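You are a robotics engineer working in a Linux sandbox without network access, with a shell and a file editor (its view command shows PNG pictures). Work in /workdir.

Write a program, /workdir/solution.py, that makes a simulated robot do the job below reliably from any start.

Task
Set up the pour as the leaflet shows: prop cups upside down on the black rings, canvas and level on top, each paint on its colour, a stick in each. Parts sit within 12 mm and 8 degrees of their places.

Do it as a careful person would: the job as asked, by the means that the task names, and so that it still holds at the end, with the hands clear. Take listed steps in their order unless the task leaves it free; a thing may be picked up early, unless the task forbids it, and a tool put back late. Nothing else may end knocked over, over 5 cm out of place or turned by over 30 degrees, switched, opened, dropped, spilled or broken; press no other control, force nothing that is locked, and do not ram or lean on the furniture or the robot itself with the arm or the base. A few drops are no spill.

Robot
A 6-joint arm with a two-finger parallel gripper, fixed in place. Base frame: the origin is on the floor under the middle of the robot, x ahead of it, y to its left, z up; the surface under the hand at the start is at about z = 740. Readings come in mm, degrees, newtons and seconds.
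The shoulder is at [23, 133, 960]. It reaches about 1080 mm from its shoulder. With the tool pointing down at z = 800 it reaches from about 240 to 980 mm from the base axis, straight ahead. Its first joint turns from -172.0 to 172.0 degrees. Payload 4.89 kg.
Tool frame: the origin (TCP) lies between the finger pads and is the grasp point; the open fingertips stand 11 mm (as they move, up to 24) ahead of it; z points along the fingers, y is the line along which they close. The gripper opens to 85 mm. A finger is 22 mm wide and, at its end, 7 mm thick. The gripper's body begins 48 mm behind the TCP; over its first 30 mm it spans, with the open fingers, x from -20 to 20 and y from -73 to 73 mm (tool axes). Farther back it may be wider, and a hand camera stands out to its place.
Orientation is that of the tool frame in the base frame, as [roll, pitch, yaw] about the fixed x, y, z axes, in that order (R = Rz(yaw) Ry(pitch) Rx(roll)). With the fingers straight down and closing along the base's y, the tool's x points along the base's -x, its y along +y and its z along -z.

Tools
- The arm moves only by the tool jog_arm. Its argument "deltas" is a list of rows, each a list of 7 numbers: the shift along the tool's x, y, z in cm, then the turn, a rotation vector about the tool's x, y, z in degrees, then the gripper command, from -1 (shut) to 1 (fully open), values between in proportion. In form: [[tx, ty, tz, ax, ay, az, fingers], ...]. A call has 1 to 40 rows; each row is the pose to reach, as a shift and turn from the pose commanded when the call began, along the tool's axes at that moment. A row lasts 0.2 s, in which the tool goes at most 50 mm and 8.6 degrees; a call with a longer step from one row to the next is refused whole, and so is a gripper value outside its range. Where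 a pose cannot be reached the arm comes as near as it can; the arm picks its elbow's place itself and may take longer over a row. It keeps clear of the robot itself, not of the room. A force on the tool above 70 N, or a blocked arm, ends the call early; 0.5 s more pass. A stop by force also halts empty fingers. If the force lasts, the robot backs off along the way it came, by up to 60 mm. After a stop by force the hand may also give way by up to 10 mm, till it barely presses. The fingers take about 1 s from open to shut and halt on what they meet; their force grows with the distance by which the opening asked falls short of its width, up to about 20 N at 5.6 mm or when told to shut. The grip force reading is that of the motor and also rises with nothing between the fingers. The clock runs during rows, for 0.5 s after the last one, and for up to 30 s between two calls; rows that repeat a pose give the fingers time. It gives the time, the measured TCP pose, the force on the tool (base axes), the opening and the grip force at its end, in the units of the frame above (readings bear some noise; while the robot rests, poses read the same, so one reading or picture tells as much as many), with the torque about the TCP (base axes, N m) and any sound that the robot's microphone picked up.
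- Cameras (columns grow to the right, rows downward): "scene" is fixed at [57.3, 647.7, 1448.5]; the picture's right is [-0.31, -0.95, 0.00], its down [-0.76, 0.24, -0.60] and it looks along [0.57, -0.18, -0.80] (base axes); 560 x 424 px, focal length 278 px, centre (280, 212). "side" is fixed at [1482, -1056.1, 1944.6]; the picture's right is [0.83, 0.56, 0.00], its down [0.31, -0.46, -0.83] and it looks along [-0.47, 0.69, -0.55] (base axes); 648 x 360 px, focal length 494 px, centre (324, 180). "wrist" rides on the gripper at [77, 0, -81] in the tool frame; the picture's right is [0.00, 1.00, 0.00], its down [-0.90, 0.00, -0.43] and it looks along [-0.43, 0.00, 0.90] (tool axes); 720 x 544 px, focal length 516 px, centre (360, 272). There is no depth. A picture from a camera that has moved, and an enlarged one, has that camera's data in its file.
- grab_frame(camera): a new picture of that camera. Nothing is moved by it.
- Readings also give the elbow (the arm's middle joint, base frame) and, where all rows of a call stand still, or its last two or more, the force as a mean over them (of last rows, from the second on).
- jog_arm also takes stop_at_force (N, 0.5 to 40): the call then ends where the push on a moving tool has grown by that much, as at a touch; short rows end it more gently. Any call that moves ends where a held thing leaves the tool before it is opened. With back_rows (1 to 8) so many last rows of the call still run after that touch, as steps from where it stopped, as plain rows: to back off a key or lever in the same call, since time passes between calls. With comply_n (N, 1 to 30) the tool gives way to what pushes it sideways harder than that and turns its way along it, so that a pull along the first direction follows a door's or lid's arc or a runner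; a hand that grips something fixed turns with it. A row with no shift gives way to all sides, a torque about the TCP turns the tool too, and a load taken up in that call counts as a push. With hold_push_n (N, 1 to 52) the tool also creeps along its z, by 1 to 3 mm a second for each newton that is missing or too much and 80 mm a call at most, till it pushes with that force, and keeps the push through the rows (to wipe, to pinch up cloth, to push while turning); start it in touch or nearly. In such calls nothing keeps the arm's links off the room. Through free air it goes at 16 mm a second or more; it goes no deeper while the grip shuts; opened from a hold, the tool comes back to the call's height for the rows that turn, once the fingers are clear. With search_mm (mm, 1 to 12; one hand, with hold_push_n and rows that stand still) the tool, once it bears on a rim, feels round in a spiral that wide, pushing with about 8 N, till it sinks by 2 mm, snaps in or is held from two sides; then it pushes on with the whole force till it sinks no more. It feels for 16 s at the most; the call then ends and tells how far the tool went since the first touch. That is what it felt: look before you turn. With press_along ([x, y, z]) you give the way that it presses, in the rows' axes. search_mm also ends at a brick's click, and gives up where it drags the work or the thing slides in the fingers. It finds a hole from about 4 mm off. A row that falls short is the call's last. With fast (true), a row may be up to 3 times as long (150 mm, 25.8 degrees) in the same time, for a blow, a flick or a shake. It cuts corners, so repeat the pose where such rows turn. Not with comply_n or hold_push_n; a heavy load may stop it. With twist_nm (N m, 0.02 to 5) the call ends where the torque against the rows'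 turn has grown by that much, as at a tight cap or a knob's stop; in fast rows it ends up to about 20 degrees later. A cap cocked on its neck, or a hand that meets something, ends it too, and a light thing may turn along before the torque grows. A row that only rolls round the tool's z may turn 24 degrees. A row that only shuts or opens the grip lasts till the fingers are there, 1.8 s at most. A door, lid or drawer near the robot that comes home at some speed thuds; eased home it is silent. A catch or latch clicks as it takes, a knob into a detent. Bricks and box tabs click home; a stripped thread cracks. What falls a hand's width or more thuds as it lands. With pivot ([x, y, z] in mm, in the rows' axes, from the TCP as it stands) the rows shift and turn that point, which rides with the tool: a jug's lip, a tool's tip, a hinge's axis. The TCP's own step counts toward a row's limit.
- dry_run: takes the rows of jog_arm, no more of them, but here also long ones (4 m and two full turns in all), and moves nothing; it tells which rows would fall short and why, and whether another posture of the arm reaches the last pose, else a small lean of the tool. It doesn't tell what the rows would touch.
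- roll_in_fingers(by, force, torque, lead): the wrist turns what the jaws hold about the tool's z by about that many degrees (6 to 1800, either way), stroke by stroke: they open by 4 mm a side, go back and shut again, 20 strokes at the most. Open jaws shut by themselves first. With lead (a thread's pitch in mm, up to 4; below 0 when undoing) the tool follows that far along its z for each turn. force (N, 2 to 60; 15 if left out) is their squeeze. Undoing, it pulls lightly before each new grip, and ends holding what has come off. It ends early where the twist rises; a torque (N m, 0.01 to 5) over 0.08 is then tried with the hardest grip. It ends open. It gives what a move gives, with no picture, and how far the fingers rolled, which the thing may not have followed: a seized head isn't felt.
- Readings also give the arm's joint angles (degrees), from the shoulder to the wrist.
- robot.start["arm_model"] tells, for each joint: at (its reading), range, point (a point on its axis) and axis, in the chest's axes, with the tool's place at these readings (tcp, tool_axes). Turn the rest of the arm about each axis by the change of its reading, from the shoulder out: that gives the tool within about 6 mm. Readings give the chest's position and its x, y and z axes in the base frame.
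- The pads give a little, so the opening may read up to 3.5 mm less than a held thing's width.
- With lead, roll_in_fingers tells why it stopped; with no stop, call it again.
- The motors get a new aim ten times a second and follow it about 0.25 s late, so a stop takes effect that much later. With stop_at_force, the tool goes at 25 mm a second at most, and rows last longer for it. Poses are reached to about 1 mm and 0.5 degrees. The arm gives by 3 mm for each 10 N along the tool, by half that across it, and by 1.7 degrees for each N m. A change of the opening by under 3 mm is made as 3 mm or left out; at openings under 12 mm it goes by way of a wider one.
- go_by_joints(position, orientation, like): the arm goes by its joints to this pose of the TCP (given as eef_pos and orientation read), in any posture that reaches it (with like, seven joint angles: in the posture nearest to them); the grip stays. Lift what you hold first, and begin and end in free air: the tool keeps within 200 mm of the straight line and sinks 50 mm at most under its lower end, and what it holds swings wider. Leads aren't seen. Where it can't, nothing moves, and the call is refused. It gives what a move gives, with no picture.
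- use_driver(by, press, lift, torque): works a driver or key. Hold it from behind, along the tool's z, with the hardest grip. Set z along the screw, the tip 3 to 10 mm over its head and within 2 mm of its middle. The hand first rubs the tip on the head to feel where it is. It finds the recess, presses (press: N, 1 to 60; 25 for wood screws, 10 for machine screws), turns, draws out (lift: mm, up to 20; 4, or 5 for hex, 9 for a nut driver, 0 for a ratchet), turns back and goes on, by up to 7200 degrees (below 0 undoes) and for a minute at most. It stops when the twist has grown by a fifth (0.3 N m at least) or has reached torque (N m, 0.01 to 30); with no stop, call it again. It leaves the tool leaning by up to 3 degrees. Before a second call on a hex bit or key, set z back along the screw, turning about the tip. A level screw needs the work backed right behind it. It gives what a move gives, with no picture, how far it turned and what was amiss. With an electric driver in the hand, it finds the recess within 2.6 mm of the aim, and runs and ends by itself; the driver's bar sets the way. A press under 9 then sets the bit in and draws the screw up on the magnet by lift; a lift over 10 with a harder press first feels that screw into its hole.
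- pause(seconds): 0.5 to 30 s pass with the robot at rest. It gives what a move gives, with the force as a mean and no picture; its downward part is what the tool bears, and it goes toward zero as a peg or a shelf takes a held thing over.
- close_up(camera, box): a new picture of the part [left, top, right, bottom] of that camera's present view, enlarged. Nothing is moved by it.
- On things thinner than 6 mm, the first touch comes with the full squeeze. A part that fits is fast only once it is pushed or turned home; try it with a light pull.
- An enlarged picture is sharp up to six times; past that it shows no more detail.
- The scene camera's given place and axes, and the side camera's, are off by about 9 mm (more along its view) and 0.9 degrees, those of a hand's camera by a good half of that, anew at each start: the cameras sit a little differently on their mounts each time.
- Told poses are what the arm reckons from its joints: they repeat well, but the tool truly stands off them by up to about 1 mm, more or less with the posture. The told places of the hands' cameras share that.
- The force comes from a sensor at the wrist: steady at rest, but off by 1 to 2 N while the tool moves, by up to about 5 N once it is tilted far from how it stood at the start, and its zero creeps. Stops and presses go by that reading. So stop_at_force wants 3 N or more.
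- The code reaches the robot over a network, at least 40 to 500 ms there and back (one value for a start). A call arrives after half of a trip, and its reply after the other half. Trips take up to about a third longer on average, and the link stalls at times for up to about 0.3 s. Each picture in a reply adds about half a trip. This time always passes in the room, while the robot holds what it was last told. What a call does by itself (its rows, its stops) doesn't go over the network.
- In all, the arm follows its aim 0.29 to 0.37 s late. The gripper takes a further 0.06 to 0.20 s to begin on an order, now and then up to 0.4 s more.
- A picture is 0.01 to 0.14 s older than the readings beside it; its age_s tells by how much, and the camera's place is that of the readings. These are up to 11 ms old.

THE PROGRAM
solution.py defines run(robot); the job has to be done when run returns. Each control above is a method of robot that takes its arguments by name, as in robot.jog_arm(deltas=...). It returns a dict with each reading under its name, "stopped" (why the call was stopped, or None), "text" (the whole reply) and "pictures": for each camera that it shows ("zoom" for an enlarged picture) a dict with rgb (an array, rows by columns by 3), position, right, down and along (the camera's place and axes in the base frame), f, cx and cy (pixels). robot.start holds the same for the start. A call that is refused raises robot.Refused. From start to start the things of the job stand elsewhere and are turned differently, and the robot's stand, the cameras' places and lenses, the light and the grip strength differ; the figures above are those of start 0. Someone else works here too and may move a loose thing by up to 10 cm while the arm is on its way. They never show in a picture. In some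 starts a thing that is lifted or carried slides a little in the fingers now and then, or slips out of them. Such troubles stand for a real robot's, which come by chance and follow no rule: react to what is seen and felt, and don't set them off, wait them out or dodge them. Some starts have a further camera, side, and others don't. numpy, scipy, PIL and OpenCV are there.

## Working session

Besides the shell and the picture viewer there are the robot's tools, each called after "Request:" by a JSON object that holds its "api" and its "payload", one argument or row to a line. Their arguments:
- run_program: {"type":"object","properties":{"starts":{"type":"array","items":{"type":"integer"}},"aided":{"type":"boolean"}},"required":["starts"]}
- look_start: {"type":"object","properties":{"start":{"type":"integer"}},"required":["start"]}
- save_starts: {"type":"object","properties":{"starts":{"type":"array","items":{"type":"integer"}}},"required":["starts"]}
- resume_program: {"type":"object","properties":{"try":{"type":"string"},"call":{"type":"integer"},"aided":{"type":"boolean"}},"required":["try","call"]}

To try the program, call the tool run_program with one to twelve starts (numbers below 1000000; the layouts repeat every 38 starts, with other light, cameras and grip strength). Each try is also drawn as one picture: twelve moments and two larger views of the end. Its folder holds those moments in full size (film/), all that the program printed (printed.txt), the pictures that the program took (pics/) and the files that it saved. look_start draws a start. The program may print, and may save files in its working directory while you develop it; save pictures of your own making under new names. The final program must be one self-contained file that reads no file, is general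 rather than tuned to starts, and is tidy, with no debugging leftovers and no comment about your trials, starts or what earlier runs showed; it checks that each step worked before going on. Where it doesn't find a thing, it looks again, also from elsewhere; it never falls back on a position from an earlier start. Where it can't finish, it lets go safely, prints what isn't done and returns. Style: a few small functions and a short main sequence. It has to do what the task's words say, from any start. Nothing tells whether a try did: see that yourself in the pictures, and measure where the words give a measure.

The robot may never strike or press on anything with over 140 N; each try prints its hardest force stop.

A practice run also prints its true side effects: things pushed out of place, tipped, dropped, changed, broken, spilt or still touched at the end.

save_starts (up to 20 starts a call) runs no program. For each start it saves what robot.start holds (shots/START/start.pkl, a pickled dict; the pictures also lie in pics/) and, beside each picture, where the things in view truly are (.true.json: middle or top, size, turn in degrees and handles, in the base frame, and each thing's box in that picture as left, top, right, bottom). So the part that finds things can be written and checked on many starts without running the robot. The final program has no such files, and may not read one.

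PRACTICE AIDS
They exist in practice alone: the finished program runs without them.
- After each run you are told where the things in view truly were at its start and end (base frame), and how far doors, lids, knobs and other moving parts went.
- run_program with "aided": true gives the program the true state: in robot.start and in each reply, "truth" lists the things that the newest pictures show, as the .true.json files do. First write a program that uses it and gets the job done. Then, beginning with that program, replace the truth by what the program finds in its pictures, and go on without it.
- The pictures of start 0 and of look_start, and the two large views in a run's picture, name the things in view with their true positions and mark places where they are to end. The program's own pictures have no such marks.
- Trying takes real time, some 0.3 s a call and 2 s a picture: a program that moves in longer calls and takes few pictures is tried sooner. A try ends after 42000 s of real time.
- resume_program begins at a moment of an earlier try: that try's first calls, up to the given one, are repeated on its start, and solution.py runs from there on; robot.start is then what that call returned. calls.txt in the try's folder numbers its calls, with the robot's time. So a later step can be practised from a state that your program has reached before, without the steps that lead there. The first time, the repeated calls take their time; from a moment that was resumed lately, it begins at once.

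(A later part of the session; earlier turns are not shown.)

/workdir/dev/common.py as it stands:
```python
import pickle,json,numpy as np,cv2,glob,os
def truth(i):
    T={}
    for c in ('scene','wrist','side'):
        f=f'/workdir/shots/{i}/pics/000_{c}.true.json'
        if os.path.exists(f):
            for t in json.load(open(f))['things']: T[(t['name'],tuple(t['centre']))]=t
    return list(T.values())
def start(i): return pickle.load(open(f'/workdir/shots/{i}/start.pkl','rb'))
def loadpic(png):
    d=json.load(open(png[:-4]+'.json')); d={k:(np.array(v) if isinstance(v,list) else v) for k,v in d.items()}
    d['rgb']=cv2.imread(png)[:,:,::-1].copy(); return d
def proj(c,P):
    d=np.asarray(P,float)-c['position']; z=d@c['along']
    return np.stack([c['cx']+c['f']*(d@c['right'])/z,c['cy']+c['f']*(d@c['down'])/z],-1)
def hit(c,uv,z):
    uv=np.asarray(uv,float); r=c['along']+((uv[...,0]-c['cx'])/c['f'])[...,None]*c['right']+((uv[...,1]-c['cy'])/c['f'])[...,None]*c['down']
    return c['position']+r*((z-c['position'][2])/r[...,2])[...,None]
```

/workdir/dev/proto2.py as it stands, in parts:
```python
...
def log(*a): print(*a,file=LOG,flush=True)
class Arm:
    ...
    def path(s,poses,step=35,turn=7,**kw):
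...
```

Request:
{"api": "run_program", "payload": {
  "starts": [38,39,45,46,51,54,58,66,69,71],
  "aided": true
}}

```text
start 38: the program ran to its end; ended at 477 s after 284 calls; force stops 1, the hardest at 1589 N; side effects: none; picture: runs/018_start38/film.png
truly, at the start (base frame, mm): marked pouring tray middle [480.0, 392.0, 746.0], turned -53.0 degrees; empty prop cup middle [351.0, 653.0, 768.0], turned -44.0 degrees; empty prop cup middle [269.0, 738.0, 768.0], turned -51.0 degrees; empty prop cup middle [441.0, 739.0, 768.0], turned -45.0 degrees; empty prop cup middle [406.0, 865.0, 768.0], turned -79.0 degrees; oblong blank canvas middle [248.0, 564.0, 788.0], turned -44.0 degrees; pocket level middle [652.0, 511.0, 754.0], turned 111.0 degrees; pink banded cup middle [930.0, 258.0, 768.0], turned -115.0 degrees; short stir stick middle [765.0, 282.0, 803.0], turned -45.0 degrees; blue banded cup middle [770.0, -38.0, 768.0], turned 178.0 degrees; short stir stick middle [793.0, 254.0, 803.0], turned -45.0 degrees; purple banded cup middle [849.0, 317.0, 768.0], turned -25.0 degrees; short stir stick middle [819.0, 228.0, 803.0], turned 135.0 degrees; teal banded cup middle [797.0, 124.0, 768.0], turned 148.0 degrees; short stir stick middle [847.0, 199.0, 803.0], turned 135.0 degrees; canvas rest block middle [248.0, 564.0, 760.0], turned -44.0 degrees
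truly, at the end (base frame, mm): marked pouring tray middle [480.0, 392.0, 746.0], turned -53.0 degrees; empty prop cup middle [437.0, 358.0, 772.0], turned -67.0 degrees; empty prop cup middle [525.0, 426.0, 772.0], turned -84.0 degrees; empty prop cup middle [426.0, 555.0, 772.0], turned -66.0 degrees; empty prop cup middle [340.0, 487.0, 772.0], turned -107.0 degrees; oblong blank canvas middle [436.0, 455.0, 809.0], turned -53.0 degrees; pocket level middle [432.0, 455.0, 831.0], turned 127.0 degrees; pink banded cup middle [573.0, 353.0, 772.0], turned -33.0 degrees; short stir stick middle [505.0, 303.0, 794.0], turned 37.0 degrees; blue banded cup middle [851.0, 287.0, 763.0], turned -113.0 degrees; short stir stick middle [552.0, 241.0, 794.0], turned 40.0 degrees; purple banded cup middle [491.0, 291.0, 772.0], turned 51.0 degrees; short stir stick middle [586.0, 365.0, 795.0], turned 40.0 degrees; teal banded cup middle [539.0, 229.0, 772.0], turned -124.0 degrees; short stir stick middle [661.0, 321.0, 751.0], turned 37.0 degrees; stick holder middle [804.0, 242.0, 758.0], turned -45.0 degrees

start 39: the program ran to its end; ended at 485 s after 290 calls; force stops 0; side effects: none; picture: runs/018_start39/film.png
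truly, at the start (base frame, mm): marked pouring tray middle [469.0, 551.0, 746.0], turned -51.0 degrees; empty prop cup middle [509.0, 799.0, 768.0], turned -35.0 degrees; empty prop cup middle [252.0, 894.0, 768.0], turned -35.0 degrees; empty prop cup middle [335.0, 822.0, 768.0], turned -37.0 degrees; empty prop cup middle [330.0, 962.0, 768.0], turned -19.0 degrees; oblong blank canvas middle [226.0, 727.0, 788.0], turned -53.0 degrees; pocket level middle [630.0, 315.0, 754.0], turned -164.0 degrees; pink banded cup middle [764.0, 281.0, 768.0], turned -15.0 degrees; short stir stick middle [780.0, 397.0, 803.0], turned -49.0 degrees; blue banded cup middle [766.0, 548.0, 768.0], turned 171.0 degrees; short stir stick middle [807.0, 367.0, 803.0], turned -49.0 degrees; purple banded cup middle [962.0, 447.0, 768.0], turned 27.0 degrees; short stir stick middle [831.0, 339.0, 803.0], turned 131.0 degrees; teal banded cup middle [776.0, 172.0, 768.0], turned -45.0 degrees; stick holder middle [819.0, 353.0, 758.0], turned -49.0 degrees
truly, at the end (base frame, mm): marked pouring tray middle [469.0, 551.0, 746.0], turned -51.0 degrees; empty prop cup middle [410.0, 713.0, 772.0], turned -53.0 degrees; empty prop cup middle [513.0, 585.0, 772.0], turned -69.0 degrees; empty prop cup middle [426.0, 515.0, 772.0], turned -65.0 degrees; empty prop cup middle [323.0, 641.0, 772.0], turned -51.0 degrees; oblong blank canvas middle [422.0, 613.0, 809.0], turned -51.0 degrees; pocket level middle [418.0, 614.0, 831.0], turned 129.0 degrees; pink banded cup middle [565.0, 516.0, 772.0], turned 62.0 degrees; short stir stick middle [499.0, 463.0, 794.0], turned 39.0 degrees; blue banded cup middle [614.0, 454.0, 772.0], turned -122.0 degrees; short stir stick middle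 [548.0, 401.0, 795.0], turned 41.0 degrees; purple banded cup middle [484.0, 452.0, 772.0], turned 100.0 degrees; short stir stick middle [578.0, 527.0, 795.0], turned 39.0 degrees; teal banded cup middle [535.0, 389.0, 772.0], turned 44.0 degrees; short stir stick middle [628.0, 465.0, 795.0], turned 38.0 degrees; stick holder middle [819.0, 354.0, 758.0], turned -49.0 degrees

start 45: the program ran to its end; ended at 453 s after 288 calls; force stops 0; side effects: none; picture: runs/018_start45/film.png
truly, at the start (base frame, mm): marked pouring tray middle [566.0, 506.0, 746.0], turned -47.0 degrees; empty prop cup middle [402.0, 716.0, 768.0], turned -57.0 degrees; empty prop cup middle [333.0, 781.0, 768.0], turned -48.0 degrees; empty prop cup middle [473.0, 820.0, 768.0], turned -18.0 degrees; empty prop cup middle [392.0, 891.0, 768.0], turned -35.0 degrees; oblong blank canvas middle [261.0, 658.0, 788.0], turned -35.0 degrees; pocket level middle [641.0, 661.0, 754.0], turned 128.0 degrees; pink banded cup middle [782.0, 124.0, 768.0], turned -1.0 degrees; blue banded cup middle [899.0, 90.0, 768.0], turned 14.0 degrees; purple banded cup middle [692.0, 222.0, 768.0], turned 120.0 degrees; teal banded cup middle [977.0, 370.0, 768.0], turned -49.0 degrees; short stir stick middle [932.0, 277.0, 803.0], turned 141.0 degrees; canvas rest block middle [261.0, 658.0, 760.0], turned -35.0 degrees
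truly, at the end (base frame, mm): marked pouring tray middle [566.0, 506.0, 746.0], turned -47.0 degrees; empty prop cup middle [526.0, 467.0, 772.0], turned -75.0 degrees; empty prop cup middle [608.0, 543.0, 772.0], turned -72.0 degrees; empty prop cup middle [497.0, 663.0, 772.0], turned -35.0 degrees; empty prop cup middle [415.0, 587.0, 772.0], turned -59.0 degrees; oblong blank canvas middle [516.0, 567.0, 809.0], turned -46.0 degrees; pocket level middle [512.0, 564.0, 831.0], turned 133.0 degrees; pink banded cup middle [663.0, 477.0, 772.0], turned 91.0 degrees; short stir stick middle [600.0, 420.0, 795.0], turned 43.0 degrees; blue banded cup middle [717.0, 419.0, 772.0], turned 113.0 degrees; short stir stick middle [672.0, 375.0, 777.0], turned 42.0 degrees; purple banded cup middle [588.0, 407.0, 772.0], turned -154.0 degrees; short stir stick middle [675.0, 490.0, 795.0], turned 44.0 degrees; teal banded cup middle [977.0, 372.0, 768.0], turned -50.0 degrees; short stir stick middle [729.0, 432.0, 794.0], turned 45.0 degrees; stick holder middle [886.0, 314.0, 758.0], turned -39.0 degrees

start 46: the program ran to its end; ended at 476 s after 282 calls; force stops 0; side effects: pour prop2 broken; picture: runs/018_start46/film.png
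truly, at the start (base frame, mm): marked pouring tray middle [379.0, 405.0, 746.0], turned -49.0 degrees; empty prop cup middle [245.0, 689.0, 768.0], turned -63.0 degrees; empty prop cup middle [152.0, 770.0, 768.0], turned -48.0 degrees; empty prop cup middle [360.0, 738.0, 768.0], turned -43.0 degrees; empty prop cup middle [295.0, 816.0, 768.0], turned -75.0 degrees; oblong blank canvas middle [128.0, 575.0, 788.0], turned -68.0 degrees; pocket level middle [456.0, 650.0, 754.0], turned -22.0 degrees; pink banded cup middle [672.0, 243.0, 768.0], turned 108.0 degrees; short stir stick middle [663.0, 421.0, 803.0], turned -37.0 degrees; blue banded cup middle [596.0, 131.0, 768.0], turned -1.0 degrees; short stir stick middle [695.0, 397.0, 803.0], turned -37.0 degrees; purple banded cup middle [799.0, 268.0, 768.0], turned 26.0 degrees; short stir stick middle [724.0, 375.0, 803.0], turned 143.0 degrees; teal banded cup middle [790.0, 143.0, 768.0], turned 153.0 degrees; short stir stick middle [756.0, 350.0, 803.0], turned 143.0 degrees; canvas rest block middle [128.0, 575.0, 760.0], turned -68.0 degrees
truly, at the end (base frame, mm): marked pouring tray middle [379.0, 405.0, 746.0], turned -49.0 degrees; empty prop cup middle [337.0, 367.0, 772.0], turned -91.0 degrees; empty prop cup middle [364.0, 553.0, 764.0], turned 165.0 degrees; empty prop cup middle [305.0, 573.0, 782.0], turned -63.0 degrees; empty prop cup middle [238.0, 839.0, 762.0], turned -121.0 degrees; oblong blank canvas middle [110.0, 600.0, 788.0], turned -65.0 degrees; pocket level middle [327.0, 466.0, 758.0], turned -49.0 degrees; pink banded cup middle [474.0, 373.0, 772.0], turned -169.0 degrees; short stir stick middle [411.0, 318.0, 795.0], turned 42.0 degrees; blue banded cup middle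 [527.0, 312.0, 772.0], turned 89.0 degrees; short stir stick middle [462.0, 258.0, 795.0], turned 44.0 degrees; purple banded cup middle [397.0, 306.0, 772.0], turned 108.0 degrees; short stir stick middle [488.0, 385.0, 795.0], turned 40.0 degrees; teal banded cup middle [449.0, 246.0, 772.0], turned -116.0 degrees; short stir stick middle [540.0, 326.0, 795.0], turned 43.0 degrees; stick holder middle [709.0, 386.0, 758.0], turned -37.0 degrees

start 51: the program ran to its end; ended at 471 s after 282 calls; force stops 0; side effects: none; picture: runs/018_start51/film.png
truly, at the start (base frame, mm): marked pouring tray middle [477.0, 470.0, 746.0], turned 146.0 degrees; empty prop cup middle [263.0, 681.0, 768.0], turned -52.0 degrees; empty prop cup middle [181.0, 751.0, 768.0], turned -39.0 degrees; empty prop cup middle [353.0, 758.0, 768.0], turned -33.0 degrees; empty prop cup middle [252.0, 820.0, 768.0], turned -21.0 degrees; oblong blank canvas middle [98.0, 617.0, 788.0], turned -34.0 degrees; pocket level middle [815.0, 306.0, 754.0], turned -106.0 degrees; pink banded cup middle [490.0, 134.0, 768.0], turned 108.0 degrees; short stir stick middle [694.0, 282.0, 803.0], turned -45.0 degrees; blue banded cup middle [776.0, 50.0, 768.0], turned -100.0 degrees; short stir stick middle [722.0, 253.0, 803.0], turned -45.0 degrees; purple banded cup middle [592.0, 190.0, 768.0], turned -43.0 degrees; short stir stick middle [748.0, 227.0, 803.0], turned 135.0 degrees; teal banded cup middle [900.0, 271.0, 768.0], turned 149.0 degrees; short stir stick middle [777.0, 199.0, 803.0], turned 135.0 degrees; canvas rest block middle [98.0, 617.0, 760.0], turned -34.0 degrees
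truly, at the end (base frame, mm): marked pouring tray middle [477.0, 470.0, 746.0], turned 146.0 degrees; empty prop cup middle [507.0, 518.0, 772.0], turned -65.0 degrees; empty prop cup middle [444.0, 424.0, 772.0], turned -59.0 degrees; empty prop cup middle [580.0, 332.0, 772.0], turned -44.0 degrees; empty prop cup middle [642.0, 427.0, 772.0], turned -39.0 degrees; oblong blank canvas middle [547.0, 428.0, 809.0], turned -34.0 degrees; pocket level middle [544.0, 425.0, 831.0], turned -34.0 degrees; pink banded cup middle [376.0, 476.0, 772.0], turned 88.0 degrees; short stir stick middle [422.0, 547.0, 795.0], turned -123.0 degrees; blue banded cup middle [310.0, 520.0, 772.0], turned -107.0 degrees; short stir stick middle [358.0, 591.0, 795.0], turned -124.0 degrees; purple banded cup middle [432.0, 562.0, 772.0], turned -66.0 degrees; short stir stick middle [366.0, 461.0, 795.0], turned -124.0 degrees; teal banded cup middle [367.0, 606.0, 772.0], turned 131.0 degrees; short stir stick middle [300.0, 505.0, 795.0], turned -125.0 degrees; canvas rest block middle [97.0, 618.0, 760.0], turned -34.0 degrees

start 54: the program ran to its end; ended at 527 s after 282 calls; force stops 0; side effects: none; picture: runs/018_start54/film.png
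truly, at the start (base frame, mm): marked pouring tray middle [362.0, 437.0, 746.0], turned -38.0 degrees; empty prop cup middle [238.0, 696.0, 768.0], turned -42.0 degrees; empty prop cup middle [160.0, 774.0, 768.0], turned -48.0 degrees; empty prop cup middle [303.0, 776.0, 768.0], turned -39.0 degrees; empty prop cup middle [216.0, 869.0, 768.0], turned -17.0 degrees; oblong blank canvas middle [52.0, 663.0, 788.0], turned -61.0 degrees; pocket level middle [727.0, 431.0, 754.0], turned 110.0 degrees; pink banded cup middle [862.0, 199.0, 768.0], turned -109.0 degrees; short stir stick middle [663.0, 357.0, 803.0], turned -39.0 degrees; blue banded cup middle [705.0, 30.0, 768.0], turned -157.0 degrees; short stir stick middle [694.0, 332.0, 803.0], turned -39.0 degrees; purple banded cup middle [561.0, 184.0, 768.0], turned -71.0 degrees; short stir stick middle [723.0, 309.0, 803.0], turned 141.0 degrees; teal banded cup middle [666.0, 233.0, 768.0], turned -156.0 degrees; short stir stick middle [754.0, 284.0, 803.0], turned 141.0 degrees; leaflet middle [617.0, 729.0, 873.0], turned -40.0 degrees
truly, at the end (base frame, mm): marked pouring tray middle [362.0, 437.0, 746.0], turned -38.0 degrees; empty prop cup middle [329.0, 392.0, 772.0], turned -58.0 degrees; empty prop cup middle [397.0, 480.0, 772.0], turned -76.0 degrees; empty prop cup middle [269.0, 581.0, 772.0], turned -55.0 degrees; empty prop cup middle [201.0, 494.0, 772.0], turned -41.0 degrees; oblong blank canvas middle [44.0, 704.0, 786.0], turned -59.0 degrees; pocket level middle [298.0, 487.0, 758.0], turned 142.0 degrees; pink banded cup middle [462.0, 424.0, 772.0], turned -7.0 degrees; short stir stick middle [410.0, 357.0, 795.0], turned 52.0 degrees; blue banded cup middle [525.0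, 375.0, 772.0], turned -47.0 degrees; short stir stick middle [472.0, 309.0, 794.0], turned 55.0 degrees; purple banded cup middle [399.0, 343.0, 772.0], turned 22.0 degrees; short stir stick middle [472.0, 439.0, 794.0], turned 53.0 degrees; teal banded cup middle [462.0, 294.0, 772.0], turned -60.0 degrees; short stir stick middle [536.0, 390.0, 795.0], turned 53.0 degrees; stick holder middle [707.0, 322.0, 758.0], turned -39.0 degrees

start 58: the program ran to its end; ended at 464 s after 296 calls; force stops 0; side effects: none; picture: runs/018_start58/film.png
truly, at the start (base frame, mm): marked pouring tray middle [444.0, 496.0, 746.0], turned -50.0 degrees; empty prop cup middle [323.0, 763.0, 768.0], turned -43.0 degrees; empty prop cup middle [231.0, 854.0, 768.0], turned -46.0 degrees; empty prop cup middle [414.0, 799.0, 768.0], turned -55.0 degrees; empty prop cup middle [410.0, 966.0, 768.0], turned -71.0 degrees; oblong blank canvas middle [168.0, 677.0, 788.0], turned -72.0 degrees; pocket level middle [638.0, 638.0, 754.0], turned 143.0 degrees; pink banded cup middle [899.0, 372.0, 768.0], turned 50.0 degrees; short stir stick middle [739.0, 394.0, 803.0], turned -48.0 degrees; blue banded cup middle [789.0, 182.0, 768.0], turned -164.0 degrees; short stir stick middle [766.0, 364.0, 803.0], turned -48.0 degrees; purple banded cup middle [810.0, 450.0, 768.0], turned 168.0 degrees; short stir stick middle [790.0, 337.0, 803.0], turned 132.0 degrees; teal banded cup middle [576.0, 233.0, 768.0], turned -82.0 degrees; short stir stick middle [817.0, 307.0, 803.0], turned 132.0 degrees
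truly, at the end (base frame, mm): marked pouring tray middle [444.0, 496.0, 746.0], turned -50.0 degrees; empty prop cup middle [402.0, 459.0, 772.0], turned -69.0 degrees; empty prop cup middle [488.0, 530.0, 772.0], turned -81.0 degrees; empty prop cup middle [383.0, 656.0, 772.0], turned -77.0 degrees; empty prop cup middle [297.0, 584.0, 772.0], turned -101.0 degrees; oblong blank canvas middle [173.0, 711.0, 788.0], turned -68.0 degrees; pocket level middle [392.0, 558.0, 758.0], turned 130.0 degrees; pink banded cup middle [539.0, 462.0, 772.0], turned 127.0 degrees; short stir stick middle [475.0, 406.0, 795.0], turned 38.0 degrees; blue banded cup middle [591.0, 402.0, 772.0], turned -80.0 degrees; short stir stick middle [526.0, 346.0, 795.0], turned 40.0 degrees; purple banded cup middle [461.0, 396.0, 772.0], turned -119.0 degrees; short stir stick middle [554.0, 473.0, 794.0], turned 39.0 degrees; teal banded cup middle [512.0, 335.0, 772.0], turned -3.0 degrees; short stir stick middle [605.0, 413.0, 794.0], turned 39.0 degrees; stick holder middle [777.0, 352.0, 758.0], turned -48.0 degrees

start 66: the program ran to its end; ended at 481 s after 290 calls; force stops 0; side effects: none; picture: runs/018_start66/film.png
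truly, at the start (base frame, mm): marked pouring tray middle [564.0, 408.0, 746.0], turned 137.0 degrees; empty prop cup middle [406.0, 671.0, 768.0], turned -39.0 degrees; empty prop cup middle [318.0, 718.0, 768.0], turned -42.0 degrees; empty prop cup middle [607.0, 768.0, 768.0], turned -20.0 degrees; empty prop cup middle [456.0, 783.0, 768.0], turned -80.0 degrees; oblong blank canvas middle [271.0, 565.0, 788.0], turned -49.0 degrees; pocket level middle [752.0, 492.0, 754.0], turned -51.0 degrees; pink banded cup middle [811.0, 109.0, 768.0], turned -14.0 degrees; blue banded cup middle [724.0, 149.0, 768.0], turned 121.0 degrees; purple banded cup middle [897.0, 58.0, 768.0], turned 148.0 degrees; teal banded cup middle [978.0, 125.0, 768.0], turned 26.0 degrees; canvas rest block middle [271.0, 565.0, 760.0], turned -49.0 degrees
truly, at the end (base frame, mm): marked pouring tray middle [564.0, 408.0, 746.0], turned 137.0 degrees; empty prop cup middle [623.0, 463.0, 772.0], turned -67.0 degrees; empty prop cup middle [550.0, 362.0, 772.0], turned -70.0 degrees; empty prop cup middle [721.0, 340.0, 772.0], turned -27.0 degrees; empty prop cup middle [639.0, 260.0, 772.0], turned -94.0 degrees; oblong blank canvas middle [628.0, 386.0, 809.0], turned -62.0 degrees; pocket level middle [483.0, 305.0, 759.0], turned 53.0 degrees; pink banded cup middle [449.0, 437.0, 767.0], turned 35.0 degrees; short stir stick middle [521.0, 497.0, 794.0], turned -135.0 degrees; blue banded cup middle [401.0, 470.0, 767.0], turned -122.0 degrees; short stir stick middle [463.0, 546.0, 795.0], turned -134.0 degrees; purple banded cup middle [534.0, 510.0, 772.0], turned 137.0 degrees; short stir stick middle [505.0, 429.0, 745.0], turned -122.0 degrees; teal banded cup middle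 [475.0, 560.0, 772.0], turned 3.0 degrees; short stir stick middle [403.0, 515.0, 745.0], turned -144.0 degrees; canvas rest block middle [271.0, 565.0, 760.0], turned -49.0 degrees

start 69: the program ran to its end; ended at 495 s after 290 calls; force stops 0; side effects: none; picture: runs/018_start69/film.png
truly, at the start (base frame, mm): marked pouring tray middle [483.0, 556.0, 746.0], turned -55.0 degrees; empty prop cup middle [290.0, 765.0, 768.0], turned -47.0 degrees; empty prop cup middle [203.0, 851.0, 768.0], turned -43.0 degrees; empty prop cup middle [337.0, 822.0, 768.0], turned -47.0 degrees; empty prop cup middle [282.0, 921.0, 768.0], turned -23.0 degrees; oblong blank canvas middle [181.0, 678.0, 788.0], turned -40.0 degrees; pocket level middle [815.0, 540.0, 754.0], turned 113.0 degrees; pink banded cup middle [678.0, 286.0, 768.0], turned -58.0 degrees; blue banded cup middle [592.0, 220.0, 768.0], turned 51.0 degrees; purple banded cup middle [709.0, 141.0, 768.0], turned -85.0 degrees; teal banded cup middle [915.0, 447.0, 768.0], turned -123.0 degrees; short stir stick middle [792.0, 305.0, 803.0], turned 130.0 degrees; stick holder middle [754.0, 350.0, 758.0], turned -50.0 degrees
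truly, at the end (base frame, mm): marked pouring tray middle [483.0, 556.0, 746.0], turned -55.0 degrees; empty prop cup middle [438.0, 523.0, 772.0], turned -82.0 degrees; empty prop cup middle [529.0, 587.0, 772.0], turned -86.0 degrees; empty prop cup middle [436.0, 721.0, 772.0], turned -80.0 degrees; empty prop cup middle [344.0, 657.0, 772.0], turned -62.0 degrees; oblong blank canvas middle [441.0, 623.0, 809.0], turned -55.0 degrees; pocket level middle [437.0, 623.0, 831.0], turned 125.0 degrees; pink banded cup middle [575.0, 515.0, 772.0], turned 14.0 degrees; short stir stick middle [506.0, 467.0, 794.0], turned 38.0 degrees; blue banded cup middle [621.0, 448.0, 772.0], turned 124.0 degrees; short stir stick middle [551.0, 402.0, 795.0], turned 37.0 degrees; purple banded cup middle [492.0, 455.0, 772.0], turned 0.0 degrees; short stir stick middle [589.0, 526.0, 795.0], turned 39.0 degrees; teal banded cup middle [537.0, 391.0, 772.0], turned -58.0 degrees; short stir stick middle [636.0, 458.0, 794.0], turned 33.0 degrees; stick holder middle [753.0, 351.0, 758.0], turned -50.0 degrees

start 71: the program ran to its end; ended at 444 s after 290 calls; force stops 0; side effects: none; picture: runs/018_start71/film.png
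truly, at the start (base frame, mm): marked pouring tray middle [565.0, 571.0, 746.0], turned -44.0 degrees; empty prop cup middle [373.0, 759.0, 768.0], turned -42.0 degrees; empty prop cup middle [318.0, 818.0, 768.0], turned -75.0 degrees; empty prop cup middle [466.0, 865.0, 768.0], turned -56.0 degrees; empty prop cup middle [416.0, 953.0, 768.0], turned -62.0 degrees; oblong blank canvas middle [234.0, 701.0, 788.0], turned -45.0 degrees; pocket level middle [857.0, 455.0, 754.0], turned -44.0 degrees; pink banded cup middle [791.0, 94.0, 768.0], turned 131.0 degrees; short stir stick middle [829.0, 386.0, 803.0], turned -59.0 degrees; blue banded cup middle [692.0, 123.0, 768.0], turned -164.0 degrees; short stir stick middle [850.0, 351.0, 803.0], turned -59.0 degrees; purple banded cup middle [721.0, 318.0, 768.0], turned 33.0 degrees; short stir stick middle [869.0, 320.0, 803.0], turned 121.0 degrees; teal banded cup middle [618.0, 256.0, 768.0], turned 111.0 degrees; short stir stick middle [890.0, 286.0, 803.0], turned 121.0 degrees; stick holder middle [860.0, 336.0, 758.0], turned -59.0 degrees
truly, at the end (base frame, mm):
```

```bash
cd /workdir && cat > dev/ev.py <<'EOF'
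import sys,re
for d in sys.argv[1:]:
    L=open(d+'/log.txt').read().splitlines(); print('==',d)
    for i,l in enumerate(L):
        nxt=L[i+1] if i+1<len(L) else ''
        if l.startswith('   !'):
            if 'as much as was asked' in l and re.match(r'\s*(set|level set|touch|foot)',nxt) and 'None' in l: continue
            print(re.sub(r'; the commanded pose.*got','',l)[:130],'>>',nxt[:22])
        elif 'short' in l or 'MOVED' in l: print(l[:100],'>>',nxt[:22])
        elif re.match(r'cup| over|lifted|over|stick|foot|level',l):
            m=re.search(r'gap ([\d.]+) ([\d.]+)',l); g,f=map(float,m.groups())
            if f<1.0 or (l[:5] in('stick','foot ') and abs(g-10)>1) or (l[:4] in('lift','over') and abs(g-17)>1): print(re.sub(r' F .* gap',' gap',l)[:80])
EOF
python dev/ev.py runs/018_start{38,39,45,46,51,54,58,66,69,71}
```

```text
== runs/018_start38
   ! 335.1 stopped in row 1: the held thing left the tool; the commanded pose is now the measured one None [-0.8, -0.5, 1.4] >> cup blue lean 0 338.2 
   ! 350.2 stopped in row 1: the force on the tool passed its limit at 1589 N (the readings are from after the stop); the commande >> stick 371.2 p [764.8, 
== runs/018_start39
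   ! 339.0 stopped in row 1: the held thing left the tool; the commanded pose is now the measured one None [0.4, 0.4, 0.9] >> cup blue lean 0 342.2 
== runs/018_start45
 over 249.9 p [588.3, 406.9, 781.5] gap 47.6 0.9 q [26.1, 38.9, 0.0, 94.0, 132.8
   ! 290.7 stopped in row 2: the force on the tool changed by as much as was asked None [-0.5, -2.2, 0.9] >> cup teal lean 24 295.1
cup teal lean 24 295.1 p [976.9, 369.7, 818.6] gap 46.4 0.3 q [13.4, 73.0, 0.0, 
 over 302.5 p [642.2, 348.9, 781.9] gap 46.4 0.0 q [10.9, 39.5, 0.0, 96.8, 135.4
   ! 332.9 stopped in row 9: the held thing left the tool; the commanded pose is now the measured one None [-0.9, 0.0, 1.4] >>  set 332.9 p [717.3, 4
   short [ 483.  428. 1099.] [ 747.5  446.8 1078.9] >> 
== runs/018_start46
   short [ 520.    0. 1150.] [ 150.9  388.8 1149.8] >>    short [ 471.  220. 
   short [ 471.  220. 1150.] [ 152.2  388.5 1149.7] >> pushed 37.6 p [161.7, 
   ! 87.4 stopped in row 12: the held thing left the tool; the commanded pose is now the measured one thud [0.0, 0.0, 0.1] >>  over 89.8 p [422.3, 4
 over 89.8 p [422.3, 440.4, 782.5] gap 46.1 0.0 q [36.9, 29.4, 0.0, 111.7, 141.1
   ! 117.2 None crack [-4.8, -1.0, 17.4] >>    short [315. 564. 78
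   short [315. 564. 782.] [315.1 565.4 789.4] >>  over 117.2 p [315.1, 
   ! 133.5 stopped in row 1: the held thing left the tool; the commanded pose is now the measured one None [-0.4, -0.4, 0.6] >> cup prop lean 0 136.6 
   ! 139.7 None thud [-0.1, 0.0, 0.3] >>  over 145.1 p [230.3, 
 over 145.1 p [230.3, 490.8, 781.7] gap 45.6 0.0 q [55.9, 24.8, 0.0, 120.3, 144.
   short [  9. 584. 950.] [ 44.1 571.7 962.7] >>    short [  9. 584. 82
   short [  9. 584. 823.] [ 43.7 571.8 962.2] >> front 170.3 p [43.7, 5
   short [ 43. 612. 817.] [ 43.7 571.8 962.2] >> in 171.5 p [43.7, 571.
   short [ 29. 602. 813.] [ 43.7 571.8 962.2] >> closing 173.2 p [43.7,
   short [ 28. 602. 809.] [ 40.7 577.3 935.6] >> closed 176.3 p [40.7, 
lifted 180.2 p [41.0, 577.1, 980.5] gap 0.0 23.2 q [98.8, 22.5, 0.0, 105.8, 24.2
over 184.0 p [248.0, 439.6, 856.7] gap 0.0 23.8 q [41.2, 19.1, 0.0, 150.5, 74.6,
   short [ 222.  398. 1000.] [222.3 397.8 893.1] >> posture 198.0 p [323.5
   ! 245.0 stopped in row 1: the held thing left the tool; the commanded pose is now the measured one None [-0.4, -0.7, 1.2] >> cup purple lean 0 248.
   ! 274.2 stopped in row 1: the held thing left the tool; the commanded pose is now the measured one None [0.3, -0.2, 1.1] >> cup pink lean 0 277.3 
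   ! 333.2 stopped in row 1: the held thing left the tool; the commanded pose is now the measured one None [0.2, -0.2, 0.3] >> cup blue lean 0 336.3 
== runs/018_start51
   short [ 520.    0. 1150.] [ 206.1  365.2 1149.8] >> pushed 37.8 p [173.6, 
== runs/018_start54
   ! 147.2 stopped in row 1: the held thing left the tool; the commanded pose is now the measured one None [0.1, -1.0, 0.3] >> cup prop lean 0 150.4 
cup prop lean 0 150.4 p [216.1, 868.7, 769.4] gap 46.0 0.8 q [71.1, 68.3, 0.0, 3
 over 158.8 p [200.2, 493.0, 781.8] gap 46.0 0.9 q [58.9, 24.2, 0.0, 121.5, 145.
   short [-57. 654. 950.] [-35.1 644.3 956.2] >>    short [-57. 654. 82
   short [-57. 654. 823.] [-34.7 644.2 954.4] >> front 187.4 p [-34.7, 
   ! 193.4 stopped in row 16: the force on the tool changed by as much as was asked None [1.1, 2.8, 0.6] >> in 193.4 p [-29.9, 677
lifted 204.0 p [-40.5, 672.5, 853.1] gap 0.0 32.6 q [104.3, 44.6, 0.0, 91.1, 31.
over 208.7 p [227.5, 447.0, 856.8] gap 0.0 32.0 q [34.9, 18.6, 0.0, 151.2, 74.0,
   short [210. 400. 827.] [211.3 402.9 827.8] >> out 221.0 p [211.3, 40
   short [ 211.  403. 1000.] [211.4 402.6 881.6] >> posture 224.5 p [323.2
   ! 340.0 stopped in row 1: the held thing left the tool; the commanded pose is now the measured one None [0.0, -0.9, 0.8] >> cup teal lean 0 343.3 
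== runs/018_start58
   ! 106.8 stopped in row 1: the held thing left the tool; the commanded pose is now the measured one None [0.5, -0.1, -0.8] >>  over 111.1 p [382.5, 
MOVED [410. 966. 768.] [361. 983. 768.] >> cup prop lean 32 135.2
   short [ 60. 689. 950.] [ 67.1 682.4 953.3] >>    short [ 60. 689. 82
   short [ 60. 689. 823.] [ 67.  682.4 951.4] >> front 167.4 p [67.0, 6
   ! 173.1 stopped in row 16: the force on the tool changed by as much as was asked None [-2.7, 2.5, 2.7] >> in 173.1 p [89.6, 710.
lifted 182.4 p [79.9, 706.1, 852.6] gap 0.0 23.3 q [93.8, 46.7, 0.0, 86.8, 30.1,
over 186.3 p [314.2, 533.0, 857.3] gap 0.0 23.7 q [45.9, 26.3, 0.0, 132.0, 63.5,
== runs/018_start66
   ! 80.6 stopped in row 1: the held thing left the tool; the commanded pose is now the measured one None [-0.1, 0.7, 0.6] >> cup prop lean 0 83.7 p
   ! 137.1 stopped in row 1: the held thing left the tool; the commanded pose is now the measured one None [-0.4, 0.2, 1.8] >> cup prop lean 16 140.2
   ! 280.7 stopped in row 1: the held thing left the tool; the commanded pose is now the measured one None [-1.1, 0.4, 0.2] >>  over 287.3 p [465.3, 
MOVED [724. 149. 768.] [677. 168. 763.] >> cup blue lean 0 341.5 
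   ! 351.8 stopped in row 10: the held thing left the tool; the commanded pose is now the measured one None [-0.2, 0.0, 1.9] >>  set 351.8 p [407.3, 4
== runs/018_start69
   ! 83.4 stopped in row 1: the held thing left the tool; the commanded pose is now the measured one None [0.0, 0.1, 0.2] >> cup prop lean 0 86.7 p
cup prop lean 0 116.0 p [336.7, 821.7, 769.9] gap 46.4 0.9 q [62.5, 65.1, 0.0, 4
   ! 116.9 stopped in row 1: the held thing left the tool; the commanded pose is now the measured one None [0.1, -0.1, -0.5] >>  over 121.6 p [436.1, 
   ! 289.5 stopped in row 1: the held thing left the tool; the commanded pose is now the measured one None [0.4, -0.1, 0.6] >> cup pink lean 0 292.7 
== runs/018_start71
cup prop lean 32 127.9 p [416.3, 953.0, 772.3] gap 45.5 0.1 q [61.2, 79.9, 0.0, 
 over 135.0 p [409.7, 643.7, 781.9] gap 45.5 0.0 q [52.1, 44.4, 0.0, 102.8, 179.
   ! 246.4 stopped in row 10: the held thing left the tool; the commanded pose is now the measured one None [-1.0, -0.2, 4.2] >>  set 246.4 p [592.0, 4
   short [ 486.  489. 1099.] [747.8 521.5 971.7] >> 
```

```bash
cd /workdir && grep -B4 -A3 "1589" runs/018_start38/log.txt | sed -e 's/ q \[.*//' | cut -c1-330; cat > dev/shots.py <<'EOF'
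import pickle,glob,sys,numpy as np,cv2
sys.path.insert(0,'/workdir/dev')
from common import loadpic
def shots(d):
    S=pickle.load(open(d+'/shots.pkl','rb')); F=[f for f in sorted(glob.glob(d+'/pics/*_wrist.png')) if '/000_' not in f]
    assert len(S)==len(F),(len(S),len(F))
    for s,f in zip(S,F): s['file']=f
    return S
if __name__=='__main__':
    S=shots(sys.argv[1]); idx=[int(v) for v in sys.argv[2:]] or range(len(S))
    ims=[]
    for i in idx:
        im=cv2.resize(cv2.imread(S[i]['file']),(300,227),interpolation=cv2.INTER_AREA); cv2.putText(im,'%d %s'%(i,S[i]['label']),(3,14),0,.5,(0,255,0),1); ims.append(im)
    while len(ims)%5: ims.append(ims[0]*0)
    cv2.imwrite('/workdir/pics/t.png',np.vstack([np.hstack(ims[i:i+5]) for i in range(0,len(ims),5)]))
EOF
python dev/shots.py runs/018_start38 35 36 37 38 39 40 41 42 43 44; ls runs/018_start38/film
```

```text
cup blue lean 0 338.2 p [769.9, -38.3, 770.7] F [-0.1, -0.5, 0.9] T [0.06, -0.03, 0.02] gap 47.3 2.4
 over 347.1 p [621.8, 289.4, 782.1] F [-0.3, -0.2, -0.2] T [0.03, -0.06, 0.01] gap 47.3 2.3
   ! 349.4 stopped in row 8: the force on the tool changed by as much as was asked; the commanded pose now lies on the row's line, as far along as the tool got None [-0.2, -0.4, -0.1]
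 set 349.4 p [621.2, 289.8, 774.4] F [-0.2, -0.4, -0.1] T [0.07, -0.05, 0.01] gap 47.3 3.1
   ! 350.2 stopped in row 1: the force on the tool passed its limit at 1589 N (the readings are from after the stop); the commanded pose is now the measured one None [0.9, 1.4, -1.6]
stick 371.2 p [764.8, 282.6, 858.2] F [-0.7, 0.3, -0.1] T [0.0, -0.1, -0.01] gap 10.1 43.5
   ! 384.1 stopped in row 6: the force on the tool changed by as much as was asked; the commanded pose now lies on the row's line, as far along as the tool got None [-0.1, -0.4, 0.5]
foot 384.1 p [513.3, 308.6, 853.5] F [-0.1, -0.4, 0.5] T [0.04, -0.05, 0.0] gap 10.1 43.8
00_0s.png
01_25s.png
02_49s.png
03_70s.png
04_92s.png
05_118s.png
06_161s.png
07_201s.png
08_251s.png
09_314s.png
10_391s.png
11_477s.png
```

View /workdir/pics/t.png

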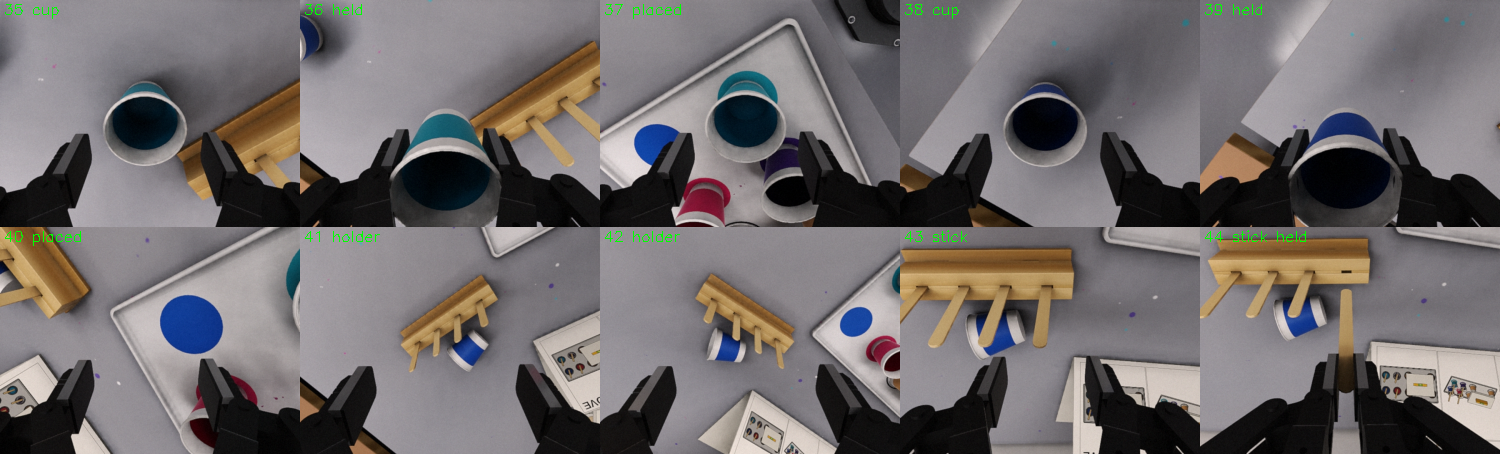

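```bash
cd /workdir && python dev/shots.py runs/018_start66 15 16 17 18 19 20 23 24 25 26 27 28 29 30 31 32 33 34 35 36 37 38 39 40 41; sed -e 's/; the commanded pose.*\(got\|one\)//' -e 's/ q \[.*//' -e 's/ T \[[^]]*\]//' runs/018_start66/log.txt | sed -n '14,66p' | grep -v 'as much as' | cut -c1-120
```

```text
 set 122.1 p [644.8, 256.4, 773.7] F [0.0, 0.6, 0.4] gap 46.0 2.6
   ! 137.1 stopped in row 1: the held thing left the tool [-0.4, 0.2, 1.8]
cup prop lean 16 140.2 p [606.7, 768.2, 772.4] F [-0.7, 0.3, 2.3] gap 45.2 1.6
 over 148.2 p [720.3, 338.5, 781.4] F [-0.7, -0.7, 1.4] gap 44.8 1.6
 set 150.2 p [720.4, 338.5, 775.8] F [-0.2, -0.5, 2.1] gap 45.2 2.2
posture 165.5 p [75.1, 511.4, 1166.8] F [1.2, -1.2, 1.0] gap 84.8 0.1
posture 168.4 p [323.8, 474.2, 1072.7] F [0.4, -1.3, 4.2] gap 84.8 0.1
front 173.0 p [160.7, 539.5, 823.9] F [1.6, -1.5, 4.4] gap 84.8 0.0
in 175.8 p [192.4, 567.3, 816.7] F [1.3, -1.1, 4.7] gap 84.8 0.0
closing 179.3 p [179.9, 557.4, 813.1] F [1.0, -1.6, 3.8] gap 25.6 0.3
closed 181.5 p [179.8, 555.8, 809.1] F [1.6, -1.6, 3.8] gap 16.8 29.3
lifted 185.1 p [179.7, 555.7, 853.8] F [1.3, -0.8, 2.7] gap 16.8 29.2
over 190.4 p [548.1, 319.9, 857.0] F [0.6, -1.5, 3.2] gap 16.8 29.2
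touch 195.0 p [549.0, 319.7, 820.9] F [1.4, -2.4, 5.0] gap 16.8 29.1
opened 198.3 p [548.8, 319.8, 823.6] F [1.2, -1.6, 4.9] gap 61.2 0.1
out 200.3 p [514.3, 284.0, 827.6] F [1.2, -1.9, 4.3] gap 61.2 0.1
posture 204.2 p [322.7, 474.1, 1072.9] F [1.1, -1.5, 4.3] gap 61.2 0.0
posture 207.1 p [75.7, 511.2, 1167.1] F [-0.1, -1.3, 2.2] gap 61.2 0.0
posture 209.3 p [297.1, 427.0, 1122.2] F [-0.5, 0.2, 0.1] gap 61.2 0.1
level 0 225.0 p [752.1, 491.4, 769.6] F [-0.4, 0.2, 0.6] gap 18.0 28.8
level set 234.7 p [622.5, 353.7, 846.9] F [-1.0, 0.3, 1.3] gap 18.0 28.3
cup purple lean 0 251.7 p [897.0, 58.5, 771.2] F [-0.5, -0.4, 2.9] gap 45.6 4.6
 over 260.5 p [536.0, 505.3, 782.1] F [-0.4, 0.4, 1.0] gap 45.6 4.0
 set 262.9 p [535.7, 504.7, 774.1] F [-1.3, 0.7, 1.0] gap 45.6 3.7
cup pink lean 0 280.0 p [810.8, 109.3, 770.4] F [-0.4, 0.3, 1.1] gap 47.2 2.0
   ! 280.7 stopped in row 1: the held thing left the tool [-1.1, 0.4, 0.2]
 over 287.3 p [465.3, 428.9, 782.2] F [-0.7, 0.0, 0.2] gap 46.8 2.3
 set 289.7 p [465.4, 430.0, 773.1] F [-0.6, -0.5, 0.4] gap 46.8 2.4
cup teal lean 8 308.2 p [977.9, 125.0, 771.2] F [-0.5, 0.3, 1.7] gap 47.6 2.6
 over 317.4 p [477.3, 558.5, 782.0] F [-0.7, 0.5, 0.4] gap 47.6 2.0
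 set 319.6 p [477.2, 559.1, 774.1] F [-0.9, 0.1, 0.8] gap 47.6 2.6
MOVED [724. 149. 768.] [677. 168. 763.]
cup blue lean 0 341.5 p [677.2, 167.9, 769.8] F [0.3, -0.1, 2.1] gap 47.2 1.7
 over 349.3 p [407.6, 484.8, 782.6] F [-1.0, 1.0, 1.2] gap 47.2 1.0
   ! 351.8 stopped in row 10: the held thing left the tool [-0.2, 0.0, 1.9]
 set 351.8 p [407.3, 484.2, 770.5] F [-0.2, 0.0, 1.9] gap 47.2 1.9
stick 372.5 p [851.5, 309.3, 858.2] F [0.0, -0.1, 0.9] gap 10.0 28.7
foot 385.4 p [516.7, 484.8, 853.1] F [0.2, -0.9, 3.7] gap 10.0 29.0
stick 399.3 p [880.6, 282.6, 858.4] F [-1.3, 0.0, 1.1] gap 10.0 28.3
foot 412.8 p [458.8, 539.2, 853.2] F [-0.1, -0.6, 4.1] gap 10.0 28.8
stick 427.7 p [908.1, 258.8, 858.4] F [-0.7, -0.4, 1.5] gap 10.0 28.9
foot 441.2 p [446.8, 409.8, 852.0] F [-0.3, -1.2, 2.3] gap 10.0 29.1
stick 455.9 p [937.4, 229.9, 858.0] F [-0.1, -0.7, 1.4] gap 10.0 28.8
foot 470.0 p [388.2, 463.8, 852.2] F [-0.1, -0.6, 1.9] gap 10.0 29.3
```

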